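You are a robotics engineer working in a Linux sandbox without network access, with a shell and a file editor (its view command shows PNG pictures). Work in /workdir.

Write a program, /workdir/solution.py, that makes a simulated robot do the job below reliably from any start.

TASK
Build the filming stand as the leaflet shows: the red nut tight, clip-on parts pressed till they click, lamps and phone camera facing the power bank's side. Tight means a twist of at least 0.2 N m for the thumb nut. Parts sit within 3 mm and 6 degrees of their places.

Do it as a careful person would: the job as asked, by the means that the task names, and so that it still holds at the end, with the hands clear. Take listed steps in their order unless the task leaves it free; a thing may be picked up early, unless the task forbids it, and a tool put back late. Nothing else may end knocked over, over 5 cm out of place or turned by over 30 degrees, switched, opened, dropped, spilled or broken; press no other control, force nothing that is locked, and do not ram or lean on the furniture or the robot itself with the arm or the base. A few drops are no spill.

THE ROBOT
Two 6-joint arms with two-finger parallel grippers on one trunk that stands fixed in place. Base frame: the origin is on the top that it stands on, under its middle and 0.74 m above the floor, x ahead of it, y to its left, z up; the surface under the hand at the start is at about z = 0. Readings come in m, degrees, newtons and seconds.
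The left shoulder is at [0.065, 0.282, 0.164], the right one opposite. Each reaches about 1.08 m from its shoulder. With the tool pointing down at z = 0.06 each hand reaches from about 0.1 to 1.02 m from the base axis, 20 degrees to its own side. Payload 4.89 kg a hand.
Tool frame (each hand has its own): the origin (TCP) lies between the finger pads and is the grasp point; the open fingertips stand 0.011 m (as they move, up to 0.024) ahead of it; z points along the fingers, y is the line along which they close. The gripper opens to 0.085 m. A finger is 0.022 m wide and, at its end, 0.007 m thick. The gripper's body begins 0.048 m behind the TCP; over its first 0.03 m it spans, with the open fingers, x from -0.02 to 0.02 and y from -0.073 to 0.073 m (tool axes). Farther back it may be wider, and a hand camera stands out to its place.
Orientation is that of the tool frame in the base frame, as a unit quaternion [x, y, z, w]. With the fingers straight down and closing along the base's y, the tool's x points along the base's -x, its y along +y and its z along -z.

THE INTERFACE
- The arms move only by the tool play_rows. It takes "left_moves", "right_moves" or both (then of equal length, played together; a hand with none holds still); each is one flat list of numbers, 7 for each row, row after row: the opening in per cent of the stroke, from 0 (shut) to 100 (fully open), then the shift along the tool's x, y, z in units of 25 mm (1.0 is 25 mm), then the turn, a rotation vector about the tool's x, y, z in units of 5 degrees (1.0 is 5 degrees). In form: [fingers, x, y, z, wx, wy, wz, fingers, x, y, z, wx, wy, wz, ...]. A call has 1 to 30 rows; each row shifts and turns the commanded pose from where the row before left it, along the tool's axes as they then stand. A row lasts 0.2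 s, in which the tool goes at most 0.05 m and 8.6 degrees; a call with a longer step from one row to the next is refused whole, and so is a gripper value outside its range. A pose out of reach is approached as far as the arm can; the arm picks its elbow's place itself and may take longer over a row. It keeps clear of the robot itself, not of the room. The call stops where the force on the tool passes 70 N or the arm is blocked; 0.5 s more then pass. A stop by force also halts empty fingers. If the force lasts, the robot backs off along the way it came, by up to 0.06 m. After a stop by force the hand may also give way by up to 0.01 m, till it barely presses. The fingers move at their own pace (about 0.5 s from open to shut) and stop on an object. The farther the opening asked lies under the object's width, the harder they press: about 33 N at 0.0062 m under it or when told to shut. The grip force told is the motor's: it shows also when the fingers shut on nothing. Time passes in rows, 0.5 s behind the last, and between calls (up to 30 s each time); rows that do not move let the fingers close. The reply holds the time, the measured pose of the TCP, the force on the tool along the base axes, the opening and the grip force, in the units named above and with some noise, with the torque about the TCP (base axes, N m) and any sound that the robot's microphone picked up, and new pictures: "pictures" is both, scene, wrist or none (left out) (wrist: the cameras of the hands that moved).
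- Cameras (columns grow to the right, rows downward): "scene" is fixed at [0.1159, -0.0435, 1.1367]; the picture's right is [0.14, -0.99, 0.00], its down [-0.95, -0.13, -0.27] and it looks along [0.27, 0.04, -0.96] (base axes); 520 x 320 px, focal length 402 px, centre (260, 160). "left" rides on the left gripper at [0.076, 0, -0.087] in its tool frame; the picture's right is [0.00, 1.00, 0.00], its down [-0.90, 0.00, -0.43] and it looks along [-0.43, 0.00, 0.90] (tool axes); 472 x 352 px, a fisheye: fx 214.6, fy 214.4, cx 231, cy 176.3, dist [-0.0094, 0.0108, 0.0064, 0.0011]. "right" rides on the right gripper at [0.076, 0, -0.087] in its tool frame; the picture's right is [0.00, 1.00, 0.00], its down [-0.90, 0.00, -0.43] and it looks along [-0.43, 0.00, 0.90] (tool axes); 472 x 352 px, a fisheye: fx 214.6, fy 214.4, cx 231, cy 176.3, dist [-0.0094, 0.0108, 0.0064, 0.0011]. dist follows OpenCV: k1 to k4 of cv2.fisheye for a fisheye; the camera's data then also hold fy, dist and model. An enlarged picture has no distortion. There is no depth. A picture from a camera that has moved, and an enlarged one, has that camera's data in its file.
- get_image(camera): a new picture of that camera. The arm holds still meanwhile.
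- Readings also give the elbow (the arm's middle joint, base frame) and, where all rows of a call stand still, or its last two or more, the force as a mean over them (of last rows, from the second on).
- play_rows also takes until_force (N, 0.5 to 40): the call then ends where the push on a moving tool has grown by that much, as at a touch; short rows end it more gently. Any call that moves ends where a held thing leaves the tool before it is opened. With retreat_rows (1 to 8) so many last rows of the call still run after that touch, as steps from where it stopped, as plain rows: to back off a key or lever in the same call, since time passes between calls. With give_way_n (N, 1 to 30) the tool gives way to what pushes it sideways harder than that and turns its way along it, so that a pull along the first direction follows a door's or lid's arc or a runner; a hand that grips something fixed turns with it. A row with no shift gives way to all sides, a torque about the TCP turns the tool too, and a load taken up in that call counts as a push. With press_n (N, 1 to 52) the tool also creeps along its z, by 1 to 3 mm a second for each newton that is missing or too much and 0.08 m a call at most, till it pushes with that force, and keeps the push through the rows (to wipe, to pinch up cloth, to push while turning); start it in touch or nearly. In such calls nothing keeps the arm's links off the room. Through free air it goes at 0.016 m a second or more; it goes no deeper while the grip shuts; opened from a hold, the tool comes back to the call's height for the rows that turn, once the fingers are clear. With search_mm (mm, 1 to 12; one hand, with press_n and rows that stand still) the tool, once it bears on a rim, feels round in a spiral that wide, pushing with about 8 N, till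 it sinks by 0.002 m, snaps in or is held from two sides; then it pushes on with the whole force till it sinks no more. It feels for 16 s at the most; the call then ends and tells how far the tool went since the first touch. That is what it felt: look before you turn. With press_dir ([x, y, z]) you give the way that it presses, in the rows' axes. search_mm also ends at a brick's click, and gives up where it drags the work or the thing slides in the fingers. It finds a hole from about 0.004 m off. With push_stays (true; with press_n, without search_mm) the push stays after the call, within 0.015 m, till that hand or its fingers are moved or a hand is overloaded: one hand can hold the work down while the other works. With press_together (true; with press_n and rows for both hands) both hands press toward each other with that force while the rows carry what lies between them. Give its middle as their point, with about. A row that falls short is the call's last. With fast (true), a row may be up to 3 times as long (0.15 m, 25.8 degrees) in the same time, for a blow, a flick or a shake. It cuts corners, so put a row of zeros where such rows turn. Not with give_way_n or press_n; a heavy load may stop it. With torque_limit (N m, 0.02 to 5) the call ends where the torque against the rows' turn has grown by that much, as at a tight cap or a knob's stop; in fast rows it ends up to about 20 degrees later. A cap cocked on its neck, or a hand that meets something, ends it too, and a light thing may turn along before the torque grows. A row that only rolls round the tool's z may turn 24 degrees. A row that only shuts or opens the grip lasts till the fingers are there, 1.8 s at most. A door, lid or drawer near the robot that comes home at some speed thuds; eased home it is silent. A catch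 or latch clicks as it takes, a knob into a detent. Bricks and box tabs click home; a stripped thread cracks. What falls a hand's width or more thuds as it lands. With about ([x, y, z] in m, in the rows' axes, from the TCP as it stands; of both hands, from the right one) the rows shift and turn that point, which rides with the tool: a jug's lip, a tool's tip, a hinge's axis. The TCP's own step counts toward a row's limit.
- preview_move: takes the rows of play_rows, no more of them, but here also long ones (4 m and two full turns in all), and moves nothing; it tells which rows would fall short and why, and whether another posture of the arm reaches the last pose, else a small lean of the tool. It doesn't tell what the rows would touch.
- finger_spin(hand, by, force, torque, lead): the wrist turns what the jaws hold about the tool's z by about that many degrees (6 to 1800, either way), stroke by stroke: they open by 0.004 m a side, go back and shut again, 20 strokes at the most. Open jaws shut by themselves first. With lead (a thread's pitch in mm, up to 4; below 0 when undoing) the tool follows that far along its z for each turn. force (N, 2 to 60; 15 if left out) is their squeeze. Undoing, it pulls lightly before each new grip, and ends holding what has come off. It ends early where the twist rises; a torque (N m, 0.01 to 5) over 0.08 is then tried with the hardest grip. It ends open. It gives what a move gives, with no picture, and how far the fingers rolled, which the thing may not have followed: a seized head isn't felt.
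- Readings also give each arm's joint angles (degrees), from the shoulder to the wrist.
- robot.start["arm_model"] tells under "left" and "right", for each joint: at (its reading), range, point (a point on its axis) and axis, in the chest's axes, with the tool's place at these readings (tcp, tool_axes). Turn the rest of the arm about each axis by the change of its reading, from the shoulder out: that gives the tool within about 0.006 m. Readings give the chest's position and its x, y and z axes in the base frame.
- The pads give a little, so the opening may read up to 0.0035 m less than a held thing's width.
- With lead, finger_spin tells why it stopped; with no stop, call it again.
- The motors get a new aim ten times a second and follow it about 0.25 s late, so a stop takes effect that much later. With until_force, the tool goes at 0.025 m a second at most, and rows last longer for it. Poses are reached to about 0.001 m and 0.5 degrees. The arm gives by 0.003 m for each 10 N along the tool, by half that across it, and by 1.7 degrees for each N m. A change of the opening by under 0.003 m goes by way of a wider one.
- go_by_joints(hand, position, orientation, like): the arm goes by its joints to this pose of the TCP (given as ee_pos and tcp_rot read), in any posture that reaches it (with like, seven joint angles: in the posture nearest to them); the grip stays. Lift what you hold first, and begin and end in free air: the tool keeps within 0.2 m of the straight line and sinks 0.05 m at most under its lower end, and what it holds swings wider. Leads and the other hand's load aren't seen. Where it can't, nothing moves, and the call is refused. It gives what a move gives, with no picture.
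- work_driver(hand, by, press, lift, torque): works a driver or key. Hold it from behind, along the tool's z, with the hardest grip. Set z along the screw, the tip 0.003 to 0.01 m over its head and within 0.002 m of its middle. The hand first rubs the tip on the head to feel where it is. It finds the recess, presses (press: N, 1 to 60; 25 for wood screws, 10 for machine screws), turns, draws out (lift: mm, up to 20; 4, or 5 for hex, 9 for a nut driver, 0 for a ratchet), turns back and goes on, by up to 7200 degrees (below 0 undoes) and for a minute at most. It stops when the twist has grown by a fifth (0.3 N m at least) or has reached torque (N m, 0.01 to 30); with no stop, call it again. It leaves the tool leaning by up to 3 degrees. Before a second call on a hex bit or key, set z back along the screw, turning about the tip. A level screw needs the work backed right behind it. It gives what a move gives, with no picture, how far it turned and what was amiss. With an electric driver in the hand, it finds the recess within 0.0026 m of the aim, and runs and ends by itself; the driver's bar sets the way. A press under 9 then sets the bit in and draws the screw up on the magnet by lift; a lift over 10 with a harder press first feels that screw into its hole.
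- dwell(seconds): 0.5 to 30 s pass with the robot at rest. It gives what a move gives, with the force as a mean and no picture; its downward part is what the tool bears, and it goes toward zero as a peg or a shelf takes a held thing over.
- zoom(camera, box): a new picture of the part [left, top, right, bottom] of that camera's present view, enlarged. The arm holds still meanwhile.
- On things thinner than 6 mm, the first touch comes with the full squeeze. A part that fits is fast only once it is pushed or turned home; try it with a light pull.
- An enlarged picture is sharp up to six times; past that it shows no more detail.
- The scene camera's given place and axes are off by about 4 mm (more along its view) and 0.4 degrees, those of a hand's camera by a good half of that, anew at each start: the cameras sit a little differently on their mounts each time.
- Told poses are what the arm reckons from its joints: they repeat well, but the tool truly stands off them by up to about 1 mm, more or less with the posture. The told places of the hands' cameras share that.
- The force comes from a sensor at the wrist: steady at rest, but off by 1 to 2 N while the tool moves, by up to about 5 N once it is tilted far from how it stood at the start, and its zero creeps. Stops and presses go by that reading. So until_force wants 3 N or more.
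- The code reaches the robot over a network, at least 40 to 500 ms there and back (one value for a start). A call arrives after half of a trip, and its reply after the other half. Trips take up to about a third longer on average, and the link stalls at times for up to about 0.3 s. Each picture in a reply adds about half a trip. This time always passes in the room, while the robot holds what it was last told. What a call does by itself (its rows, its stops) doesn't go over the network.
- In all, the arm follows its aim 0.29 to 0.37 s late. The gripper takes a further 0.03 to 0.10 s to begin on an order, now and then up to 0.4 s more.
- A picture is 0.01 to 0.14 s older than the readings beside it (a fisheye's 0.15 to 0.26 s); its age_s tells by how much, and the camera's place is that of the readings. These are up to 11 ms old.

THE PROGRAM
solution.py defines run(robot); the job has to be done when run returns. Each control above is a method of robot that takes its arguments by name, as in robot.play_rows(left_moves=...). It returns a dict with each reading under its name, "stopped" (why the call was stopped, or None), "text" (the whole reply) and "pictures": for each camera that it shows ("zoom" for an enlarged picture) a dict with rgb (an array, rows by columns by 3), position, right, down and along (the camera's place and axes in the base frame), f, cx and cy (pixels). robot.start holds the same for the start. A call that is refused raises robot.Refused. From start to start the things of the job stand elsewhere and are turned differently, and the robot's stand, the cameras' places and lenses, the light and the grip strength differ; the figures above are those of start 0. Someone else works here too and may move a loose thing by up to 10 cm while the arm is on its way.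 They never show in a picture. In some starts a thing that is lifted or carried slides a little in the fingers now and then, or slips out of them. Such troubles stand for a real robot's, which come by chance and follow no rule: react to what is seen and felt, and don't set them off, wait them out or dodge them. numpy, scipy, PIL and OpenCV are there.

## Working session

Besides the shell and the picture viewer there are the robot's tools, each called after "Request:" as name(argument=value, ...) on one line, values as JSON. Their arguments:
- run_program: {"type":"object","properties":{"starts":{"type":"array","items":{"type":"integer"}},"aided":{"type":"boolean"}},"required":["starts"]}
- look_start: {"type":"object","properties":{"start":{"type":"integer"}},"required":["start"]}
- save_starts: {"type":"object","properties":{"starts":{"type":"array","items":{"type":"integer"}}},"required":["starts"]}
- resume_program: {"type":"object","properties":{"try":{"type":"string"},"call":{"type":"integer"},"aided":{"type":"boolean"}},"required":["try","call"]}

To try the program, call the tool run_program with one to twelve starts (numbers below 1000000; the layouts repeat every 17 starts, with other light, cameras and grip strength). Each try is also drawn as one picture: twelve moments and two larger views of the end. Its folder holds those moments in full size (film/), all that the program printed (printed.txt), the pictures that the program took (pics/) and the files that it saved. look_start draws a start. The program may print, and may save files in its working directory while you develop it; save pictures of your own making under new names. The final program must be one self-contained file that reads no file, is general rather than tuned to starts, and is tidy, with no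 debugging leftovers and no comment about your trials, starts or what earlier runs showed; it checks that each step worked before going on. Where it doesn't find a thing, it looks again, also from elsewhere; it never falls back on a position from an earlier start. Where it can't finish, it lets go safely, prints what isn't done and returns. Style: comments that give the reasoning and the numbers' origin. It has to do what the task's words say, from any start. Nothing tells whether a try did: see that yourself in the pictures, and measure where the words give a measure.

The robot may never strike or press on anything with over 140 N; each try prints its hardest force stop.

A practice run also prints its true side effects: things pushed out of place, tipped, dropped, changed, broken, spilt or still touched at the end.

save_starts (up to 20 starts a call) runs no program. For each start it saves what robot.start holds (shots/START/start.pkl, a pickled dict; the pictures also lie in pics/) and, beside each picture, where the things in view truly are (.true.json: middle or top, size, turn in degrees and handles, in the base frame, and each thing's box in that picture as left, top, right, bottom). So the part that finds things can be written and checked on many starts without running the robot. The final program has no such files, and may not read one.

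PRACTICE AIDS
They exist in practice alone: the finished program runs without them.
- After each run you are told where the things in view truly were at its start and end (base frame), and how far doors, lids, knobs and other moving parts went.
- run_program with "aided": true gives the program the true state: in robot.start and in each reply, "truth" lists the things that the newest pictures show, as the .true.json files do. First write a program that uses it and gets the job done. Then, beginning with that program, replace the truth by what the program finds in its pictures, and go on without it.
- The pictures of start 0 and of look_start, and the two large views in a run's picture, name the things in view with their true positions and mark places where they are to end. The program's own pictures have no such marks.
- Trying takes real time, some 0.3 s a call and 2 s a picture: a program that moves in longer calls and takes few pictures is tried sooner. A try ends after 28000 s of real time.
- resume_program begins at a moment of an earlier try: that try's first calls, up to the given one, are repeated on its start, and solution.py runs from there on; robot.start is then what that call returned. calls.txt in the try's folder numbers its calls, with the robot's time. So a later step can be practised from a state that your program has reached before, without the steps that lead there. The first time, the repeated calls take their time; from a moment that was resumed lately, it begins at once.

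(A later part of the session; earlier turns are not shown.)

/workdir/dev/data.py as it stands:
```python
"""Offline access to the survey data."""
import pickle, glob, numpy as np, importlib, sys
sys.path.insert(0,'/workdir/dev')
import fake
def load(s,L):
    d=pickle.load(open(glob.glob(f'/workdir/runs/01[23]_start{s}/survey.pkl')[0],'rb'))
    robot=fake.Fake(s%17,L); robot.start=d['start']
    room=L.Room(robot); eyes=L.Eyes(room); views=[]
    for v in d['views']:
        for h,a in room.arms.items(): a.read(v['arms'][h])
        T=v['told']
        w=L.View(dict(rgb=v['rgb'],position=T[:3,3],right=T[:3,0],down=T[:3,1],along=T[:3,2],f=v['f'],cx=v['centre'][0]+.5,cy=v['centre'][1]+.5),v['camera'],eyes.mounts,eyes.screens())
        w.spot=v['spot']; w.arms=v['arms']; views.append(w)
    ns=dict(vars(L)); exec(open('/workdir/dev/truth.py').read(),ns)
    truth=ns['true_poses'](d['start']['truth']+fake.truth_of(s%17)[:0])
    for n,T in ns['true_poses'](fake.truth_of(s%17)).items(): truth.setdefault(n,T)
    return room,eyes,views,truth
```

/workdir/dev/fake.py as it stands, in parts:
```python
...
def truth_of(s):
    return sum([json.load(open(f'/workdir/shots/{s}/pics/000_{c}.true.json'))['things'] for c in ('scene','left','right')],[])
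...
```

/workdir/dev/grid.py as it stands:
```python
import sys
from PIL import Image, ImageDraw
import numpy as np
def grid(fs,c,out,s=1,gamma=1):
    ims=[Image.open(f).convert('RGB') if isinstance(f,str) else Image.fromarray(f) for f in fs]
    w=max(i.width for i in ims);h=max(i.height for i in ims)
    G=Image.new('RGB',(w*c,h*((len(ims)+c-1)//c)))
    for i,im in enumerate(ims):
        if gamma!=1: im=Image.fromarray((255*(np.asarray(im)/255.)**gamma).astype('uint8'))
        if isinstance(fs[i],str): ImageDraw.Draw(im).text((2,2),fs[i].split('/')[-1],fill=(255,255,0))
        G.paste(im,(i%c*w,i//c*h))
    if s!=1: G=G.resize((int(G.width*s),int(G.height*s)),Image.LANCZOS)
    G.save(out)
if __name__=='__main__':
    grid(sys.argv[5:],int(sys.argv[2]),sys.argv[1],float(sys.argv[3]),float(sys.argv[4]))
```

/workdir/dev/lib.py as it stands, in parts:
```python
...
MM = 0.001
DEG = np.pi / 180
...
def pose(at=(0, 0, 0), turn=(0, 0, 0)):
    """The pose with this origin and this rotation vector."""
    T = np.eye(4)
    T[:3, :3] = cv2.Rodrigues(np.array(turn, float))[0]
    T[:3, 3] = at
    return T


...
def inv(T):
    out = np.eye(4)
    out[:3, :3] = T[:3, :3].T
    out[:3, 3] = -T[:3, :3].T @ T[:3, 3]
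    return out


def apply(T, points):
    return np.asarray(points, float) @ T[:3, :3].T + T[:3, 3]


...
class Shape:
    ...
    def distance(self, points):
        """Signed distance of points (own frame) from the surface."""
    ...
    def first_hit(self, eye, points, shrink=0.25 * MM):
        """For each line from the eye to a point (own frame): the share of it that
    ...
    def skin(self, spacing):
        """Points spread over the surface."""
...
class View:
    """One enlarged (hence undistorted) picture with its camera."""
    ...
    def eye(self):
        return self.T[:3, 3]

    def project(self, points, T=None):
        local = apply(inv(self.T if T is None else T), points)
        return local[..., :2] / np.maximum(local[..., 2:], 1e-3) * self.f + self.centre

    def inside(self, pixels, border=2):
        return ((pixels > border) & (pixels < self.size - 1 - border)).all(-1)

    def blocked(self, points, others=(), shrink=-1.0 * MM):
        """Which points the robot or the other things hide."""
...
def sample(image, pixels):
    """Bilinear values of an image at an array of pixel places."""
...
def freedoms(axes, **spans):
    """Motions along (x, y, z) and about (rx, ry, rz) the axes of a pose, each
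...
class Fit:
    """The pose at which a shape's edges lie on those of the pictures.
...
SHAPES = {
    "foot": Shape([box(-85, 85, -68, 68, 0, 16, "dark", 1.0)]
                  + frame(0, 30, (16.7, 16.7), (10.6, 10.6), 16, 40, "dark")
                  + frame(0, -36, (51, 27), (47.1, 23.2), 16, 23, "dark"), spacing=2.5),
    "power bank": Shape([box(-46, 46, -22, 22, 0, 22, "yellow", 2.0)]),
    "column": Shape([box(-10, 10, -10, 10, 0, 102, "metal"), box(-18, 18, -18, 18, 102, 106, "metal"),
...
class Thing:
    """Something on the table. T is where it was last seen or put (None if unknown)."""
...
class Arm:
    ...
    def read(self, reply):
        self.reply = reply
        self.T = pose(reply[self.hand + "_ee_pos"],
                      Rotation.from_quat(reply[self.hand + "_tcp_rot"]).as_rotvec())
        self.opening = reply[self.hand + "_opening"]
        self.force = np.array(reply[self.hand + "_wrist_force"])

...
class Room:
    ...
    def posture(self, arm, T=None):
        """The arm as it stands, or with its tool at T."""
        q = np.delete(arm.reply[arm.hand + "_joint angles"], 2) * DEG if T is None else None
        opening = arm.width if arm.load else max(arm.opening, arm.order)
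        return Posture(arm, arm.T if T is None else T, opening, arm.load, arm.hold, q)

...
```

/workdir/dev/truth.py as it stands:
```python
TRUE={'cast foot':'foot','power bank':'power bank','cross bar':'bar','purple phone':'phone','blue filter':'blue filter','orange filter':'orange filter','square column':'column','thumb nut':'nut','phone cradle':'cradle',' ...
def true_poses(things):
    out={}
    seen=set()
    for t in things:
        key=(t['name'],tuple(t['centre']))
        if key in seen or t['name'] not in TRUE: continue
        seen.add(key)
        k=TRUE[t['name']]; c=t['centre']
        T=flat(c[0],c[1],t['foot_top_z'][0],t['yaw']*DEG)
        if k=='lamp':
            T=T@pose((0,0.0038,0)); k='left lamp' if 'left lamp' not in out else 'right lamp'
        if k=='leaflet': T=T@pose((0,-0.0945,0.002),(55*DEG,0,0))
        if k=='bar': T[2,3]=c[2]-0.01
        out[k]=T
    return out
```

View /tmp/g.png

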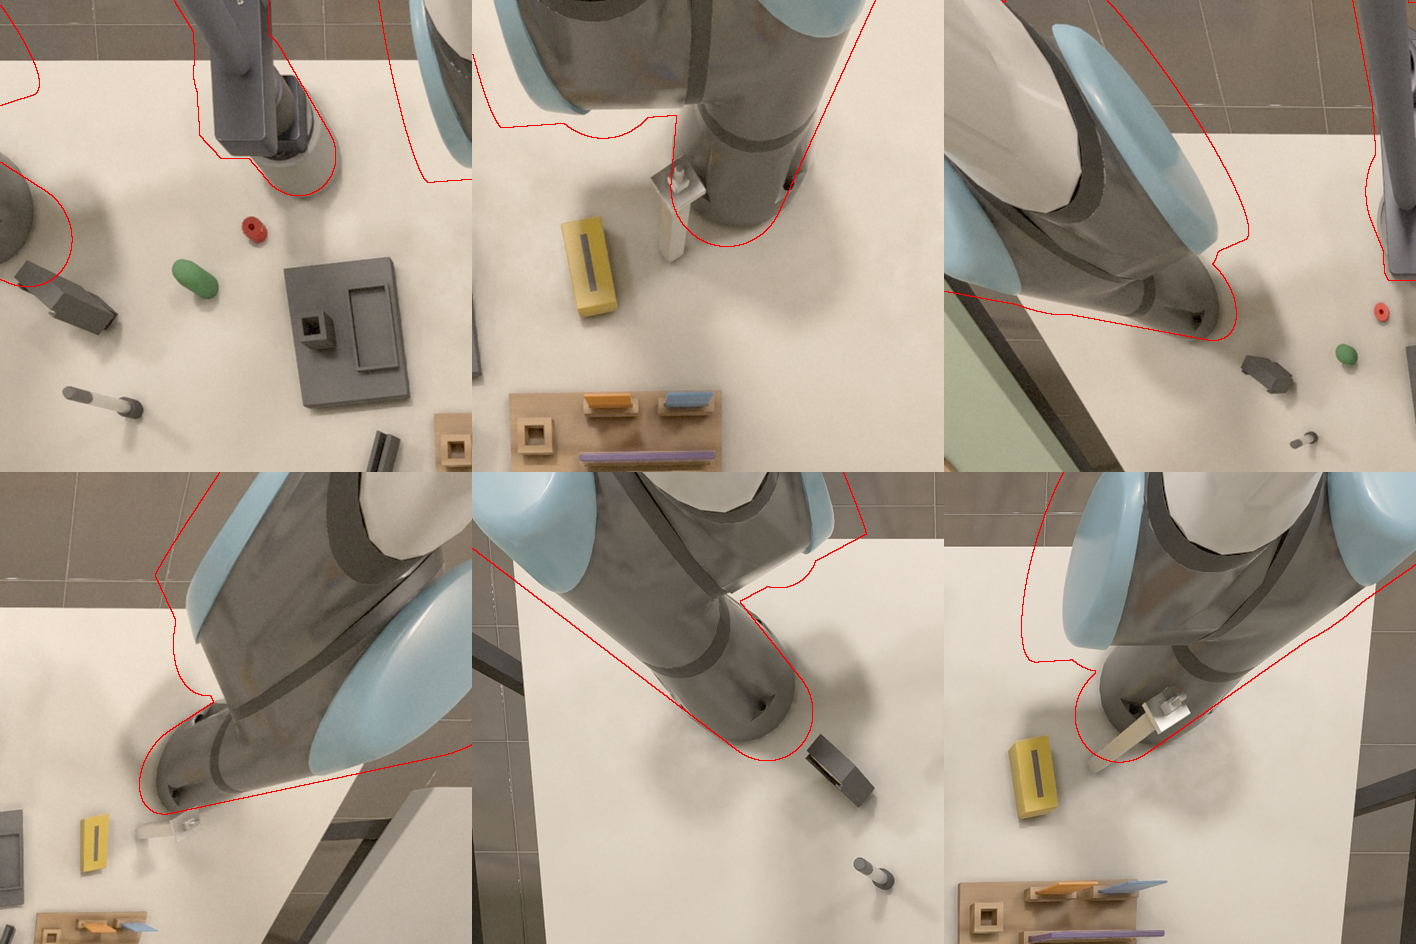

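```bash
cd /workdir/dev && python3 - <<'E'
import lib as L, data, numpy as np
from lib import *
room,eyes,views,truth=data.load(29,L)
a=room.arms['left']; P=room.posture(a)
print(P.q/DEG)
T=truth['column']; S=SHAPES['column']
T2=T@pose((-0.01,0,0))@pose(turn=(0,-6.4*DEG,0))@pose((0.01,0,0))
for TT in (T,T2):
    print(apply(TT,(0,0,0.064)))
    d=S.distance(apply(inv(TT),P.links[:,:3]))-P.links[:,3]
    print(np.round(d[:12]*1000,1))
    out=np.array([np.cos(20*DEG),np.sin(20*DEG),0]); side=np.array([out[1],-out[0],0])
    pts=apply(TT,np.array([(18,18,106),(18,-18,106),(4,0,128),(7,7,113),(7,-7,113)])*MM)-a.linkage.base
    print(np.round(pts@np.array([out,side,(0,0,1)]).T*1000,1))
E
grep -n "" /workdir/runs/013_start29/calls.txt | tail -15
```

```text
[-20.  -10.3  84.2  73.9  89.7 -48.8]
[0.161 0.346 0.064]
[ 48.6  43.3  40.9  64.9  28.8  14.1  14.6  24.8  29.6  57.4  90.  125.1]
[[ 56.  125.9 -58. ]
 [ 47.9  90.8 -58. ]
 [ 65.6 105.2 -36. ]
 [ 64.3 112.7 -51. ]
 [ 61.1  99.  -51. ]]
[0.16703535 0.3499194  0.06471584]
[ 49.   47.5  44.   66.5  32.6  20.   23.5  32.3  36.8  67.5  98.4 132.3]
[[ 67.7 123.2 -55.5]
 [ 59.6  88.1 -55.5]
 [ 79.6 101.9 -35.2]
 [ 76.7 109.8 -49.8]
 [ 73.5  96.2 -49.8]]
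37:37 36.3 s preview_move
38:38 43.1 s play_rows
39:39 44.7 s play_rows
40:40 44.9 s zoom
41:41 50.8 s play_rows
42:42 50.9 s preview_move
43:43 55.5 s play_rows
44:44 55.7 s zoom
45:45 55.9 s preview_move
46:46 60.8 s play_rows
47:47 60.9 s zoom
48:48 61.2 s preview_move
49:49 68.0 s play_rows
50:50 69.6 s play_rows
51:51 69.8 s zoom
```

View /workdir/runs/013_start29/film/11_70s.png

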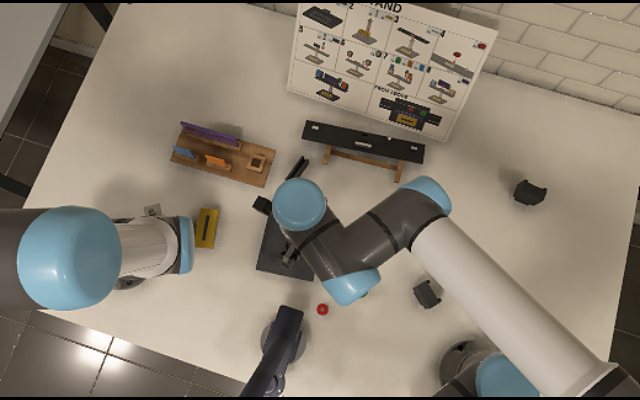

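```bash
cd /workdir
cd dev && cat > /tmp/stats.py <<'E'
import sys; sys.path.insert(0,'/workdir/dev')
import lib as L, data, numpy as np, cv2, pickle
from lib import *
rows={}
for s in range(17,34):
    room,eyes,views,truth=data.load(s,L)
    for v in views:
        # table colour
        g=np.array([(x,y,0) for x in np.arange(0.0,0.75,0.01) for y in np.arange(-0.55,0.55,0.01)])
        px=v.project(g); ok=v.inside(px); g=g[ok]; px=px[ok]; ok=~v.blocked(g); px=px[ok]
        img=cv2.GaussianBlur(v.rgb.astype(np.float32),(0,0),0.8)
        c=sample(img,px); b=c.sum(1); 
        tab=np.median(c[b>np.percentile(b,50)],0)
        items=[(SHAPES[Thing(n).kind],T) for n,T in truth.items()]
        free=~v.blocked(g[ok],items,-0.004)
        rows.setdefault('table',[]).append(np.c_[c[free]/tab,np.full(free.sum(),s)][::5])
        rows.setdefault('tabcol',[]).append(np.r_[tab,s][None])
        for n,T in truth.items():
            if n=='leaflet' or (n=='bar' and s%17 in (2,3,4,11,12,13,14,15,16)): continue
            S=SHAPES[Thing(n).kind]
            p=S.skin(0.004); P=apply(T,p); px=v.project(P)
            ok=v.inside(px,4)
            if ok.sum()<5: continue
            P=P[ok];px=px[ok]
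            ok=~v.blocked(P,[(SHAPES[Thing(m).kind],U) for m,U in truth.items() if m!=n],-0.004)
            P=P[ok];px=px[ok]
            if len(P)<5: continue
            e=apply(inv(T),v.eye); good=np.ones(len(P),bool); first=None
            for d in ((0,0),(4,0),(-4,0),(0,4),(0,-4)):
                t,k=S.first_hit(e,apply(inv(T),P+v.T[:3,:2]@np.array(d)*MM))
                tint=np.array([S.solids[j]['tint'] for j in k])
                if first is None: first=tint
                good&=np.isfinite(t)&(tint==first)
            for t in set(first[good]):
                m=good&(first==t); c=sample(img,px[m])/tab
                rows.setdefault(t if t not in('dark','metal') else t+':'+Thing(n).kind,[]).append(np.c_[c,np.full(len(c),s)][::max(1,len(c)//60)])
rows={k:np.vstack(v) for k,v in rows.items()}
pickle.dump(rows,open('/tmp/stats.pkl','wb'))
for k,r in rows.items():
    c=r[:,:3]; l=np.log(c+0.02)
    f=np.c_[l.mean(1),l[:,0]-l[:,2],l[:,1]-(l[:,0]+l[:,2])/2]
    print(k.ljust(16),len(r),*[np.round(np.percentile(f[:,i],[2,15,50,85,98]),2) for i in range(3)])
E
time python3 /tmp/stats.py; python3 -c "import matplotlib; print(matplotlib.__version__)"
```

```text
table            87527 [-0.65 -0.19 -0.02  0.06  0.14] [-0.03 -0.01  0.01  0.03  0.11] [-0.01 -0.    0.    0.    0.02]
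tabcol           442 [4.91 4.99 5.08 5.17 5.25] [0.11 0.16 0.2  0.24 0.31] [0.   0.01 0.02 0.04 0.06]
dark:foot        16271 [-2.27 -1.29 -1.   -0.86 -0.74] [-0.1  -0.08 -0.06 -0.02  0.13] [-0.04 -0.03 -0.02 -0.01  0.02]
red              6911 [-2.5  -1.66 -1.33 -0.82 -0.18] [0.19 0.96 1.39 1.73 2.1 ] [-0.73 -0.56 -0.51 -0.37 -0.08]
dark:cradle      6962 [-2.97 -2.18 -1.48 -1.04 -0.79] [-0.08 -0.05  0.01  0.11  0.26] [-0.05 -0.02 -0.01  0.02  0.06]
dark:lamp        13292 [-2.04 -1.63 -1.27 -0.92 -0.43] [-0.05 -0.02  0.05  0.16  0.38] [-0.03 -0.02  0.    0.04  0.09]
dark:microphone  8409 [-1.94 -1.36 -0.97 -0.74 -0.23] [-0.09 -0.06 -0.01  0.05  0.17] [-0.03 -0.02 -0.01  0.01  0.04]
metal:microphone 5627 [-0.96 -0.54 -0.29 -0.19 -0.11] [-0.02 -0.01  0.01  0.03  0.08] [-0.01 -0.01 -0.    0.01  0.02]
green            6587 [-1.58 -1.34 -0.98 -0.78 -0.58] [-0.15 -0.12 -0.09 -0.01  0.06] [0.14 0.47 0.5  0.55 0.59]
yellow           6817 [-1.06 -0.8  -0.42 -0.26 -0.14] [0.02 0.61 0.91 1.19 1.41] [-0.01  0.18  0.3   0.43  0.51]
orange           5979 [-1.38 -1.14 -0.87 -0.51 -0.4 ] [0.9  1.08 1.27 1.53 1.86] [0.06 0.1  0.14 0.21 0.33]
metal:column     5252 [-0.69 -0.45 -0.25 -0.11  0.28] [-0.13 -0.04  0.01  0.04  0.11] [-0.02 -0.01 -0.    0.01  0.02]
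wood             16311 [-1.84 -1.08 -0.65 -0.45 -0.3 ] [0.38 0.48 0.55 0.68 0.99] [0.   0.02 0.04 0.06 0.11]
dark:bar         3435 [-1.55 -1.37 -1.27 -1.19 -1.1 ] [-0.05 -0.03 -0.01  0.01  0.07] [-0.04 -0.03 -0.01 -0.    0.02]
blue             4589 [-1.15 -0.87 -0.62 -0.26 -0.17] [-0.7  -0.61 -0.44 -0.24  0.08] [-0.07 -0.05 -0.03  0.    0.03]
metal:bar        701 [-1.51 -0.64 -0.24 -0.12 -0.03] [-0.09 -0.05  0.01  0.04  0.05] [-0.02 -0.01 -0.    0.01  0.01]
purple           4235 [-1.8  -1.12 -0.81 -0.63 -0.5 ] [-0.35 -0.31 -0.19  0.21  1.06] [-0.42 -0.36 -0.3  -0.1   0.14]
real	1m13.538s
user	1m13.396s
sys	0m0.236s
Traceback (most recent call last):
  File "<string>", line 1, in <module>
    import matplotlib; print(matplotlib.__version__)
    ^^^^^^^^^^^^^^^^^
ModuleNotFoundError: No module named 'matplotlib'
```

```bash
cd /workdir/dev && cat > /tmp/leaf.py <<'E'
import sys; sys.path.insert(0,'/workdir/dev')
import lib as L, data, numpy as np, cv2, grid
from lib import *
ims=[]
for s in range(17,34):
    room,eyes,views,truth=data.load(s,L)
    T=truth['leaflet']
    yy,xx=np.mgrid[340:-20:-1.0,-230:230:1.0]
    P=apply(T,np.stack([xx,yy,0*xx],-1).reshape(-1,3)*MM)
    out=np.zeros((len(P),3),np.float32); have=np.zeros(len(P),bool)
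    for v in sorted([v for v in views if v.spot!='cal'],key=lambda v:-v.spot):
        px=v.project(P); ok=v.inside(px)&~have
        if not ok.any(): continue
        ok[ok]=~v.blocked(P[ok])
        out[ok]=sample(v.rgb.astype(np.float32),px[ok]); have|=ok
    ims.append(out.reshape(*xx.shape,3).astype('uint8'))
grid.grid([i[130:] for i in ims],4,'/tmp/g.png',0.9)
E
python3 /tmp/leaf.py
```

```text
(no output)
```

View /tmp/g.png

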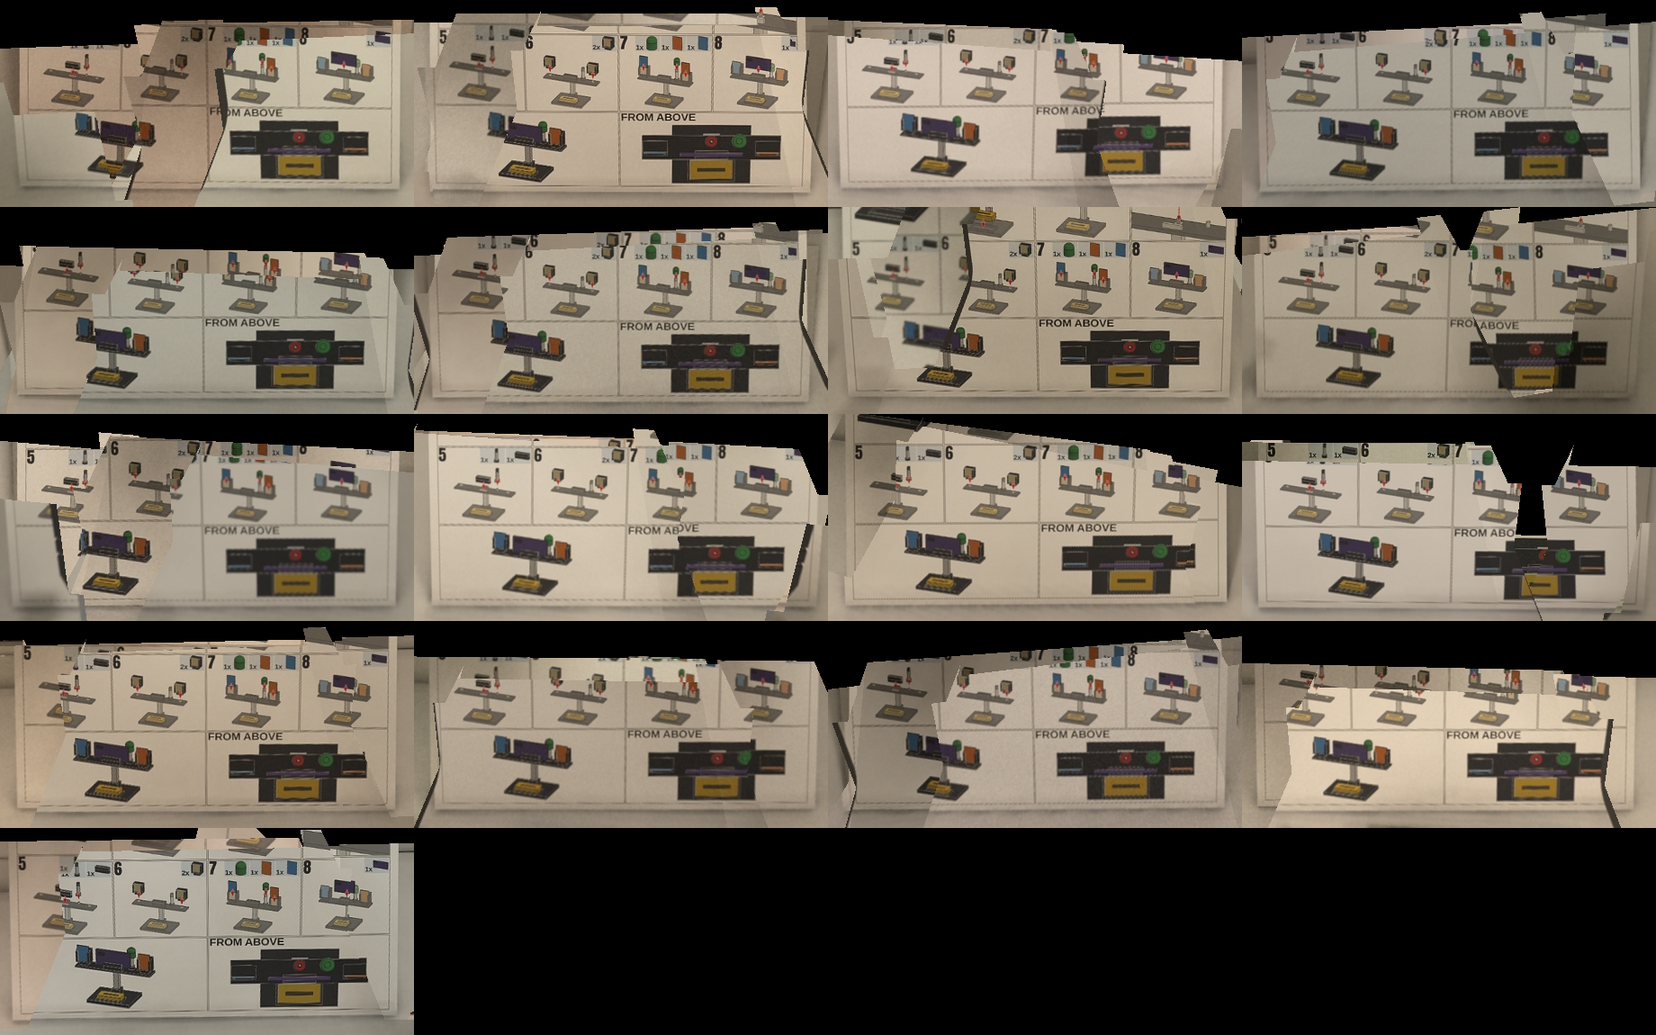

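```bash
cd /workdir
python3 - <<'E'
import pickle,numpy as np
rows=pickle.load(open('/tmp/stats.pkl','rb'))
for k,r in rows.items():
    c=r[:,:3]; l=np.log(c+0.06)
    w=l[:,0]-l[:,2]; g=2*l[:,1]-(l[:,0]+l[:,2])
    f=np.c_[np.log(c.max(1)+0.06),np.hypot(w,g),np.degrees(np.arctan2(g,w))]
    f[:,2]=(f[:,2]+70)%360-70
    print(k.ljust(16),*[np.round(np.percentile(f[:,i],[5,20,50,80,95]),2 if i<2 else 0) for i in range(3)])
E
python3 dev/grid.py /tmp/g.png 3 1 0.7 runs/004_start0/block_0.png runs/004_start0/block_1.png runs/004_start0/lamp_1.png runs/004_start0/col_0.png runs/004_start0/mic_0.png runs/004_start0/bank_0.png
```

```text
table            [-0.35 -0.1   0.03  0.08  0.15] [0.   0.01 0.01 0.03 0.06] [-41.  -5.  28. 197. 253.]
tabcol           [5.05 5.1  5.17 5.25 5.31] [0.14 0.18 0.21 0.24 0.29] [ 3.  9. 13. 20. 29.]
dark:foot        [-1.56 -1.05 -0.86 -0.76 -0.67] [0.03 0.05 0.07 0.09 0.1 ] [  9. 204. 217. 228. 246.]
red              [-0.98 -0.57 -0.41 -0.16  0.14] [0.56 1.26 1.56 1.71 1.84] [-43. -40. -37. -34. -31.]
dark:cradle      [-2.2  -1.7  -1.3  -0.95 -0.79] [0.01 0.03 0.05 0.09 0.15] [-41.   0.  60. 221. 261.]
dark:lamp        [-1.56 -1.35 -1.12 -0.86 -0.44] [0.02 0.03 0.06 0.11 0.28] [-38.  -1.  24. 221. 258.]
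dark:microphone  [-1.45 -1.08 -0.85 -0.68 -0.44] [0.01 0.02 0.04 0.07 0.11] [-42.   5. 199. 223. 266.]
metal:microphone [-0.64 -0.4  -0.23 -0.15 -0.09] [0.   0.01 0.02 0.03 0.07] [-49.  -9.  29. 221. 270.]
green            [-1.02 -0.84 -0.58 -0.42 -0.35] [0.59 0.87 0.92 0.96 1.01] [88. 91. 95. 97. 98.]
yellow           [-0.57 -0.34  0.01  0.09  0.13] [0.23 0.75 1.02 1.29 1.42] [25. 31. 33. 35. 36.]
orange           [-0.51 -0.38 -0.23  0.05  0.11] [0.93 1.04 1.17 1.33 1.56] [ 7.  9. 11. 13. 16.]
metal:column     [-0.49 -0.34 -0.19 -0.09  0.17] [0.01 0.01 0.03 0.06 0.11] [-46.  -6.  27. 214. 258.]
wood             [-1.06 -0.6  -0.33 -0.19 -0.07] [0.4  0.46 0.52 0.59 0.73] [ 2.  5.  7.  9. 11.]
dark:bar         [-1.28 -1.19 -1.13 -1.06 -1.  ] [0.01 0.02 0.03 0.05 0.07] [-51. 102. 232. 259. 279.]
blue             [-0.77 -0.57 -0.37  0.04  0.11] [0.16 0.27 0.42 0.55 0.65] [176. 180. 188. 199. 214.]
metal:bar        [-1.04 -0.47 -0.17 -0.1   0.  ] [0.01 0.02 0.04 0.05 0.08] [-35.   8.  47. 206. 244.]
purple           [-1.09 -0.8  -0.54 -0.37 -0.25] [0.29 0.44 0.62 0.71 0.81] [-40. 241. 247. 259. 275.]
```

View /tmp/g.png

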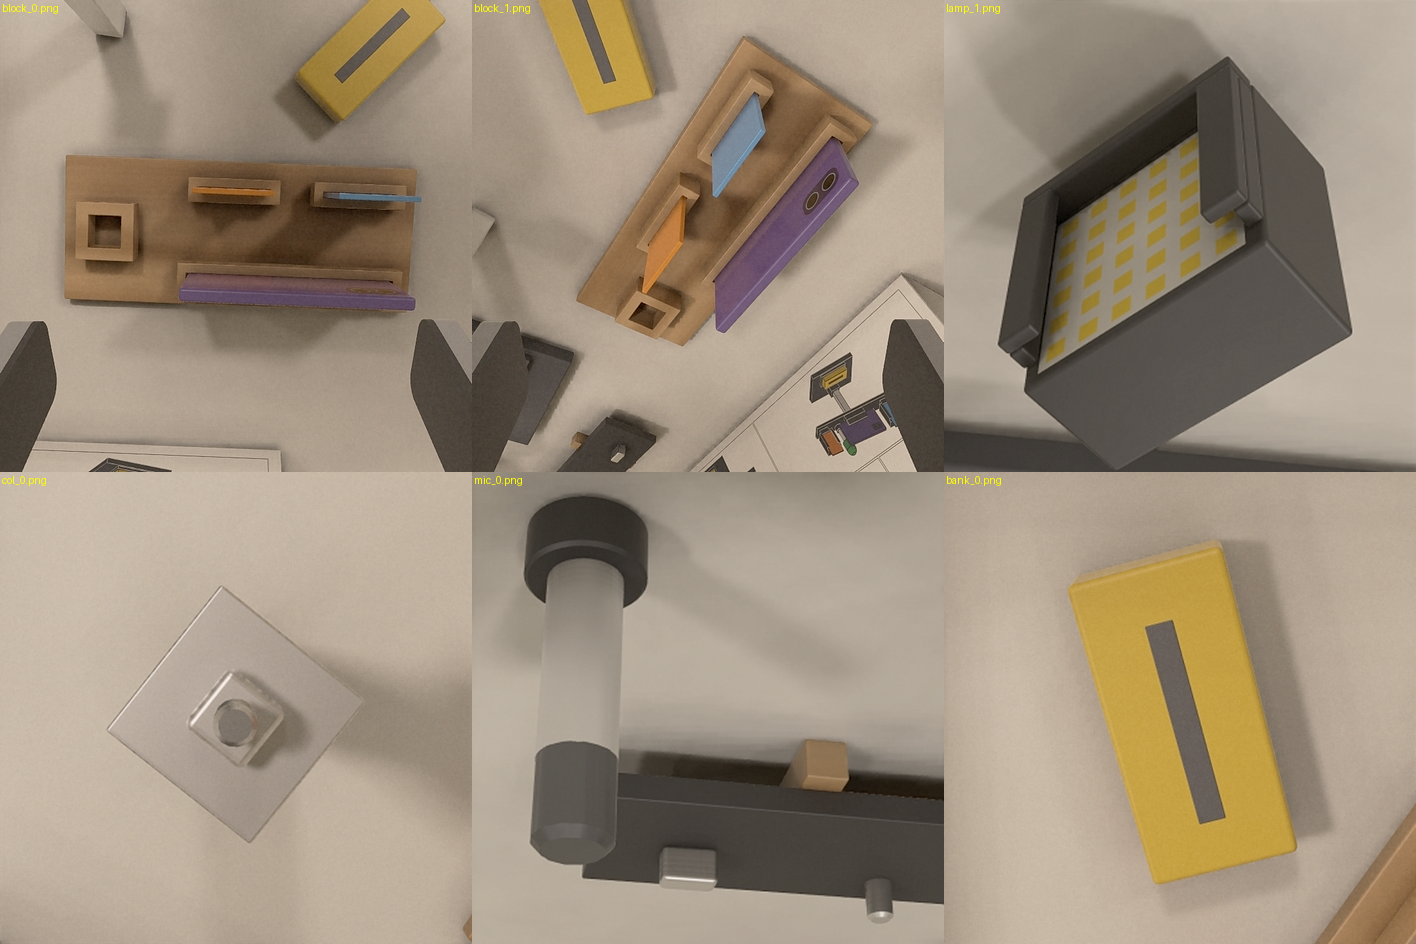

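```bash
cd /workdir/dev && cat > /tmp/m.py <<'E'
import sys; sys.path.insert(0,'/workdir/dev')
import lib as L, data, numpy as np, cv2, grid, pickle, fake
from lib import *
ns=dict(vars(L)); exec(open('/workdir/dev/truth.py').read(),ns)
truth=ns['true_poses'](fake.truth_of(0))
def view(n):
    r=pickle.load(open(f'/workdir/runs/004_start0/{n}.pkl','rb')); return View(r['pictures']['zoom'],'c',{'c':np.eye(4)})
def rectify(v,T,f,a,b):
    bb,aa=np.mgrid[b[1]:b[0]:-0.25,a[0]:a[1]:0.25]
    im=sample(v.rgb,v.project(apply(T,f(aa,bb)*MM))).copy()
    im[(bb%10==0)&(aa%1==0)]=(255,0,0); im[(aa%10==0)&(bb%1==0)]=(255,0,0); im[(aa==0)]=(0,0,255)
    return im
out=[]
v=view('block_1'); F=Fit(SHAPES['phone'],truth['phone'],[v],freedoms(truth['phone'],x=.006,y=.006,rz=.05)); print(F.score)
out.append(rectify(v,F.T,lambda a,b:np.stack([a,0*a-4,b],-1),(-70,70),(0,70)))
v=view('bank_0'); F=Fit(SHAPES['power bank'],truth['power bank'],[v],freedoms(truth['power bank'],x=.006,y=.006,rz=.05)); print(F.score)
out.append(rectify(v,F.T,lambda a,b:np.stack([a,b,0*a+22],-1),(-50,50),(-30,30)))
v=view('lamp_1')
for n in ('left lamp','right lamp'):
    F=Fit(SHAPES['lamp'],truth[n],[v],freedoms(truth[n],x=.006,y=.006,rz=.05)); print(F.score)
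    if F.score>0.3: out.append(rectify(v,F.T,lambda a,b:np.stack([a,0*a-13,b],-1),(-30,30),(0,70)))
room,eyes,views,truth=data.load(30,L)
for v in views:
    T=truth['phone']
    if v.inside(v.project(T[:3,3]+(0,0,.05))) and apply(inv(T),v.eye)[1]>0.03: out.append(rectify(v,T,lambda a,b:np.stack([a,0*a+4,b],-1),(-70,70),(0,70)))
grid.grid(out,3,'/tmp/g.png',1,0.7)
E
python3 /tmp/m.py
```

```text
0.6720963126380359
0.686007450988223
0.0
0.6727997041614571
```

View /tmp/g.png

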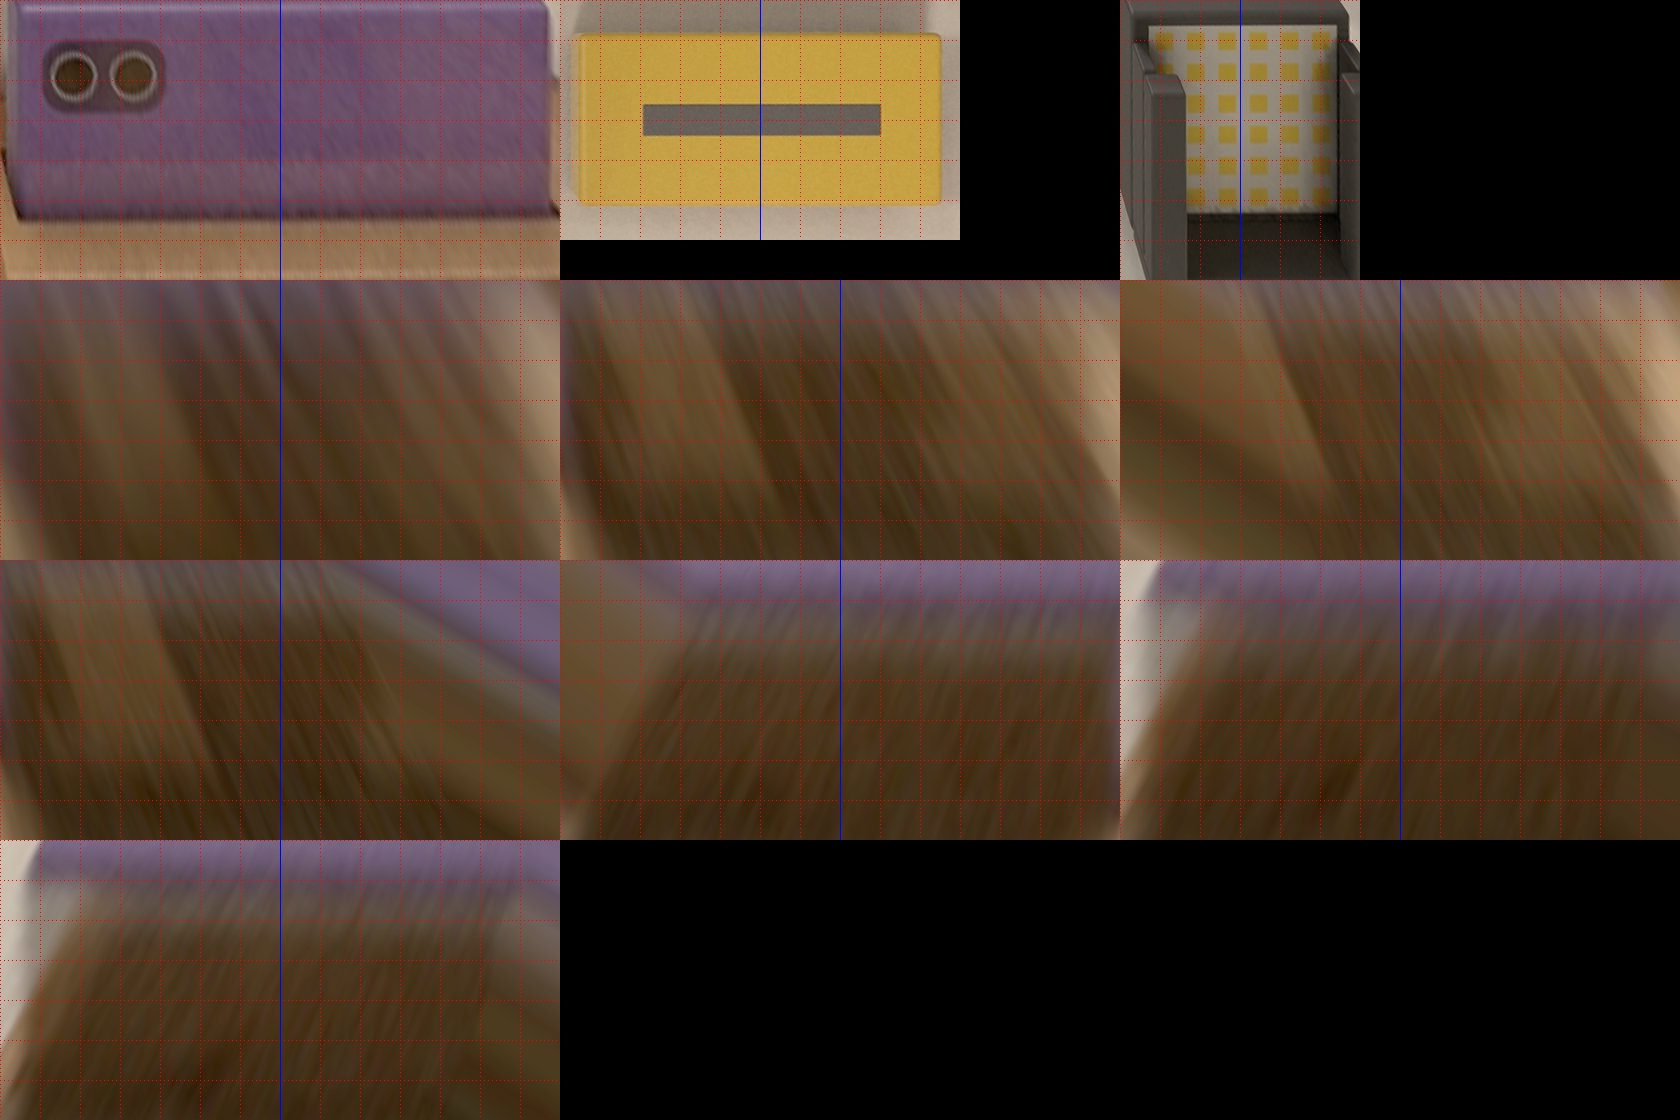

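```bash
cd /workdir/dev && cat > /tmp/m.py <<'E'
import sys; sys.path.insert(0,'/workdir/dev')
import lib as L, data, numpy as np, cv2, grid, pickle, fake
from lib import *
out=[]
for s in (22,27):
  room,eyes,views,truth=data.load(s,L)
  T=truth['leaflet']
  v=[v for v in views if v.spot==3][4]
  bb,aa=np.mgrid[180:-20:-0.25,-220:220:0.25]
  im=sample(v.rgb,v.project(apply(T,np.stack([aa,bb,0*aa],-1)*MM))).copy()
  im[(bb%20==0)&(aa%1==0)]=(255,0,0); im[(aa%20==0)&(bb%1==0)]=(255,0,0); im[(aa==0)|(bb==0)]=(0,0,255)
  out.append(im)
grid.grid(out,1,'/tmp/g.png',0.8,0.7)
E
python3 /tmp/m.py
```

```text
(no output)
```

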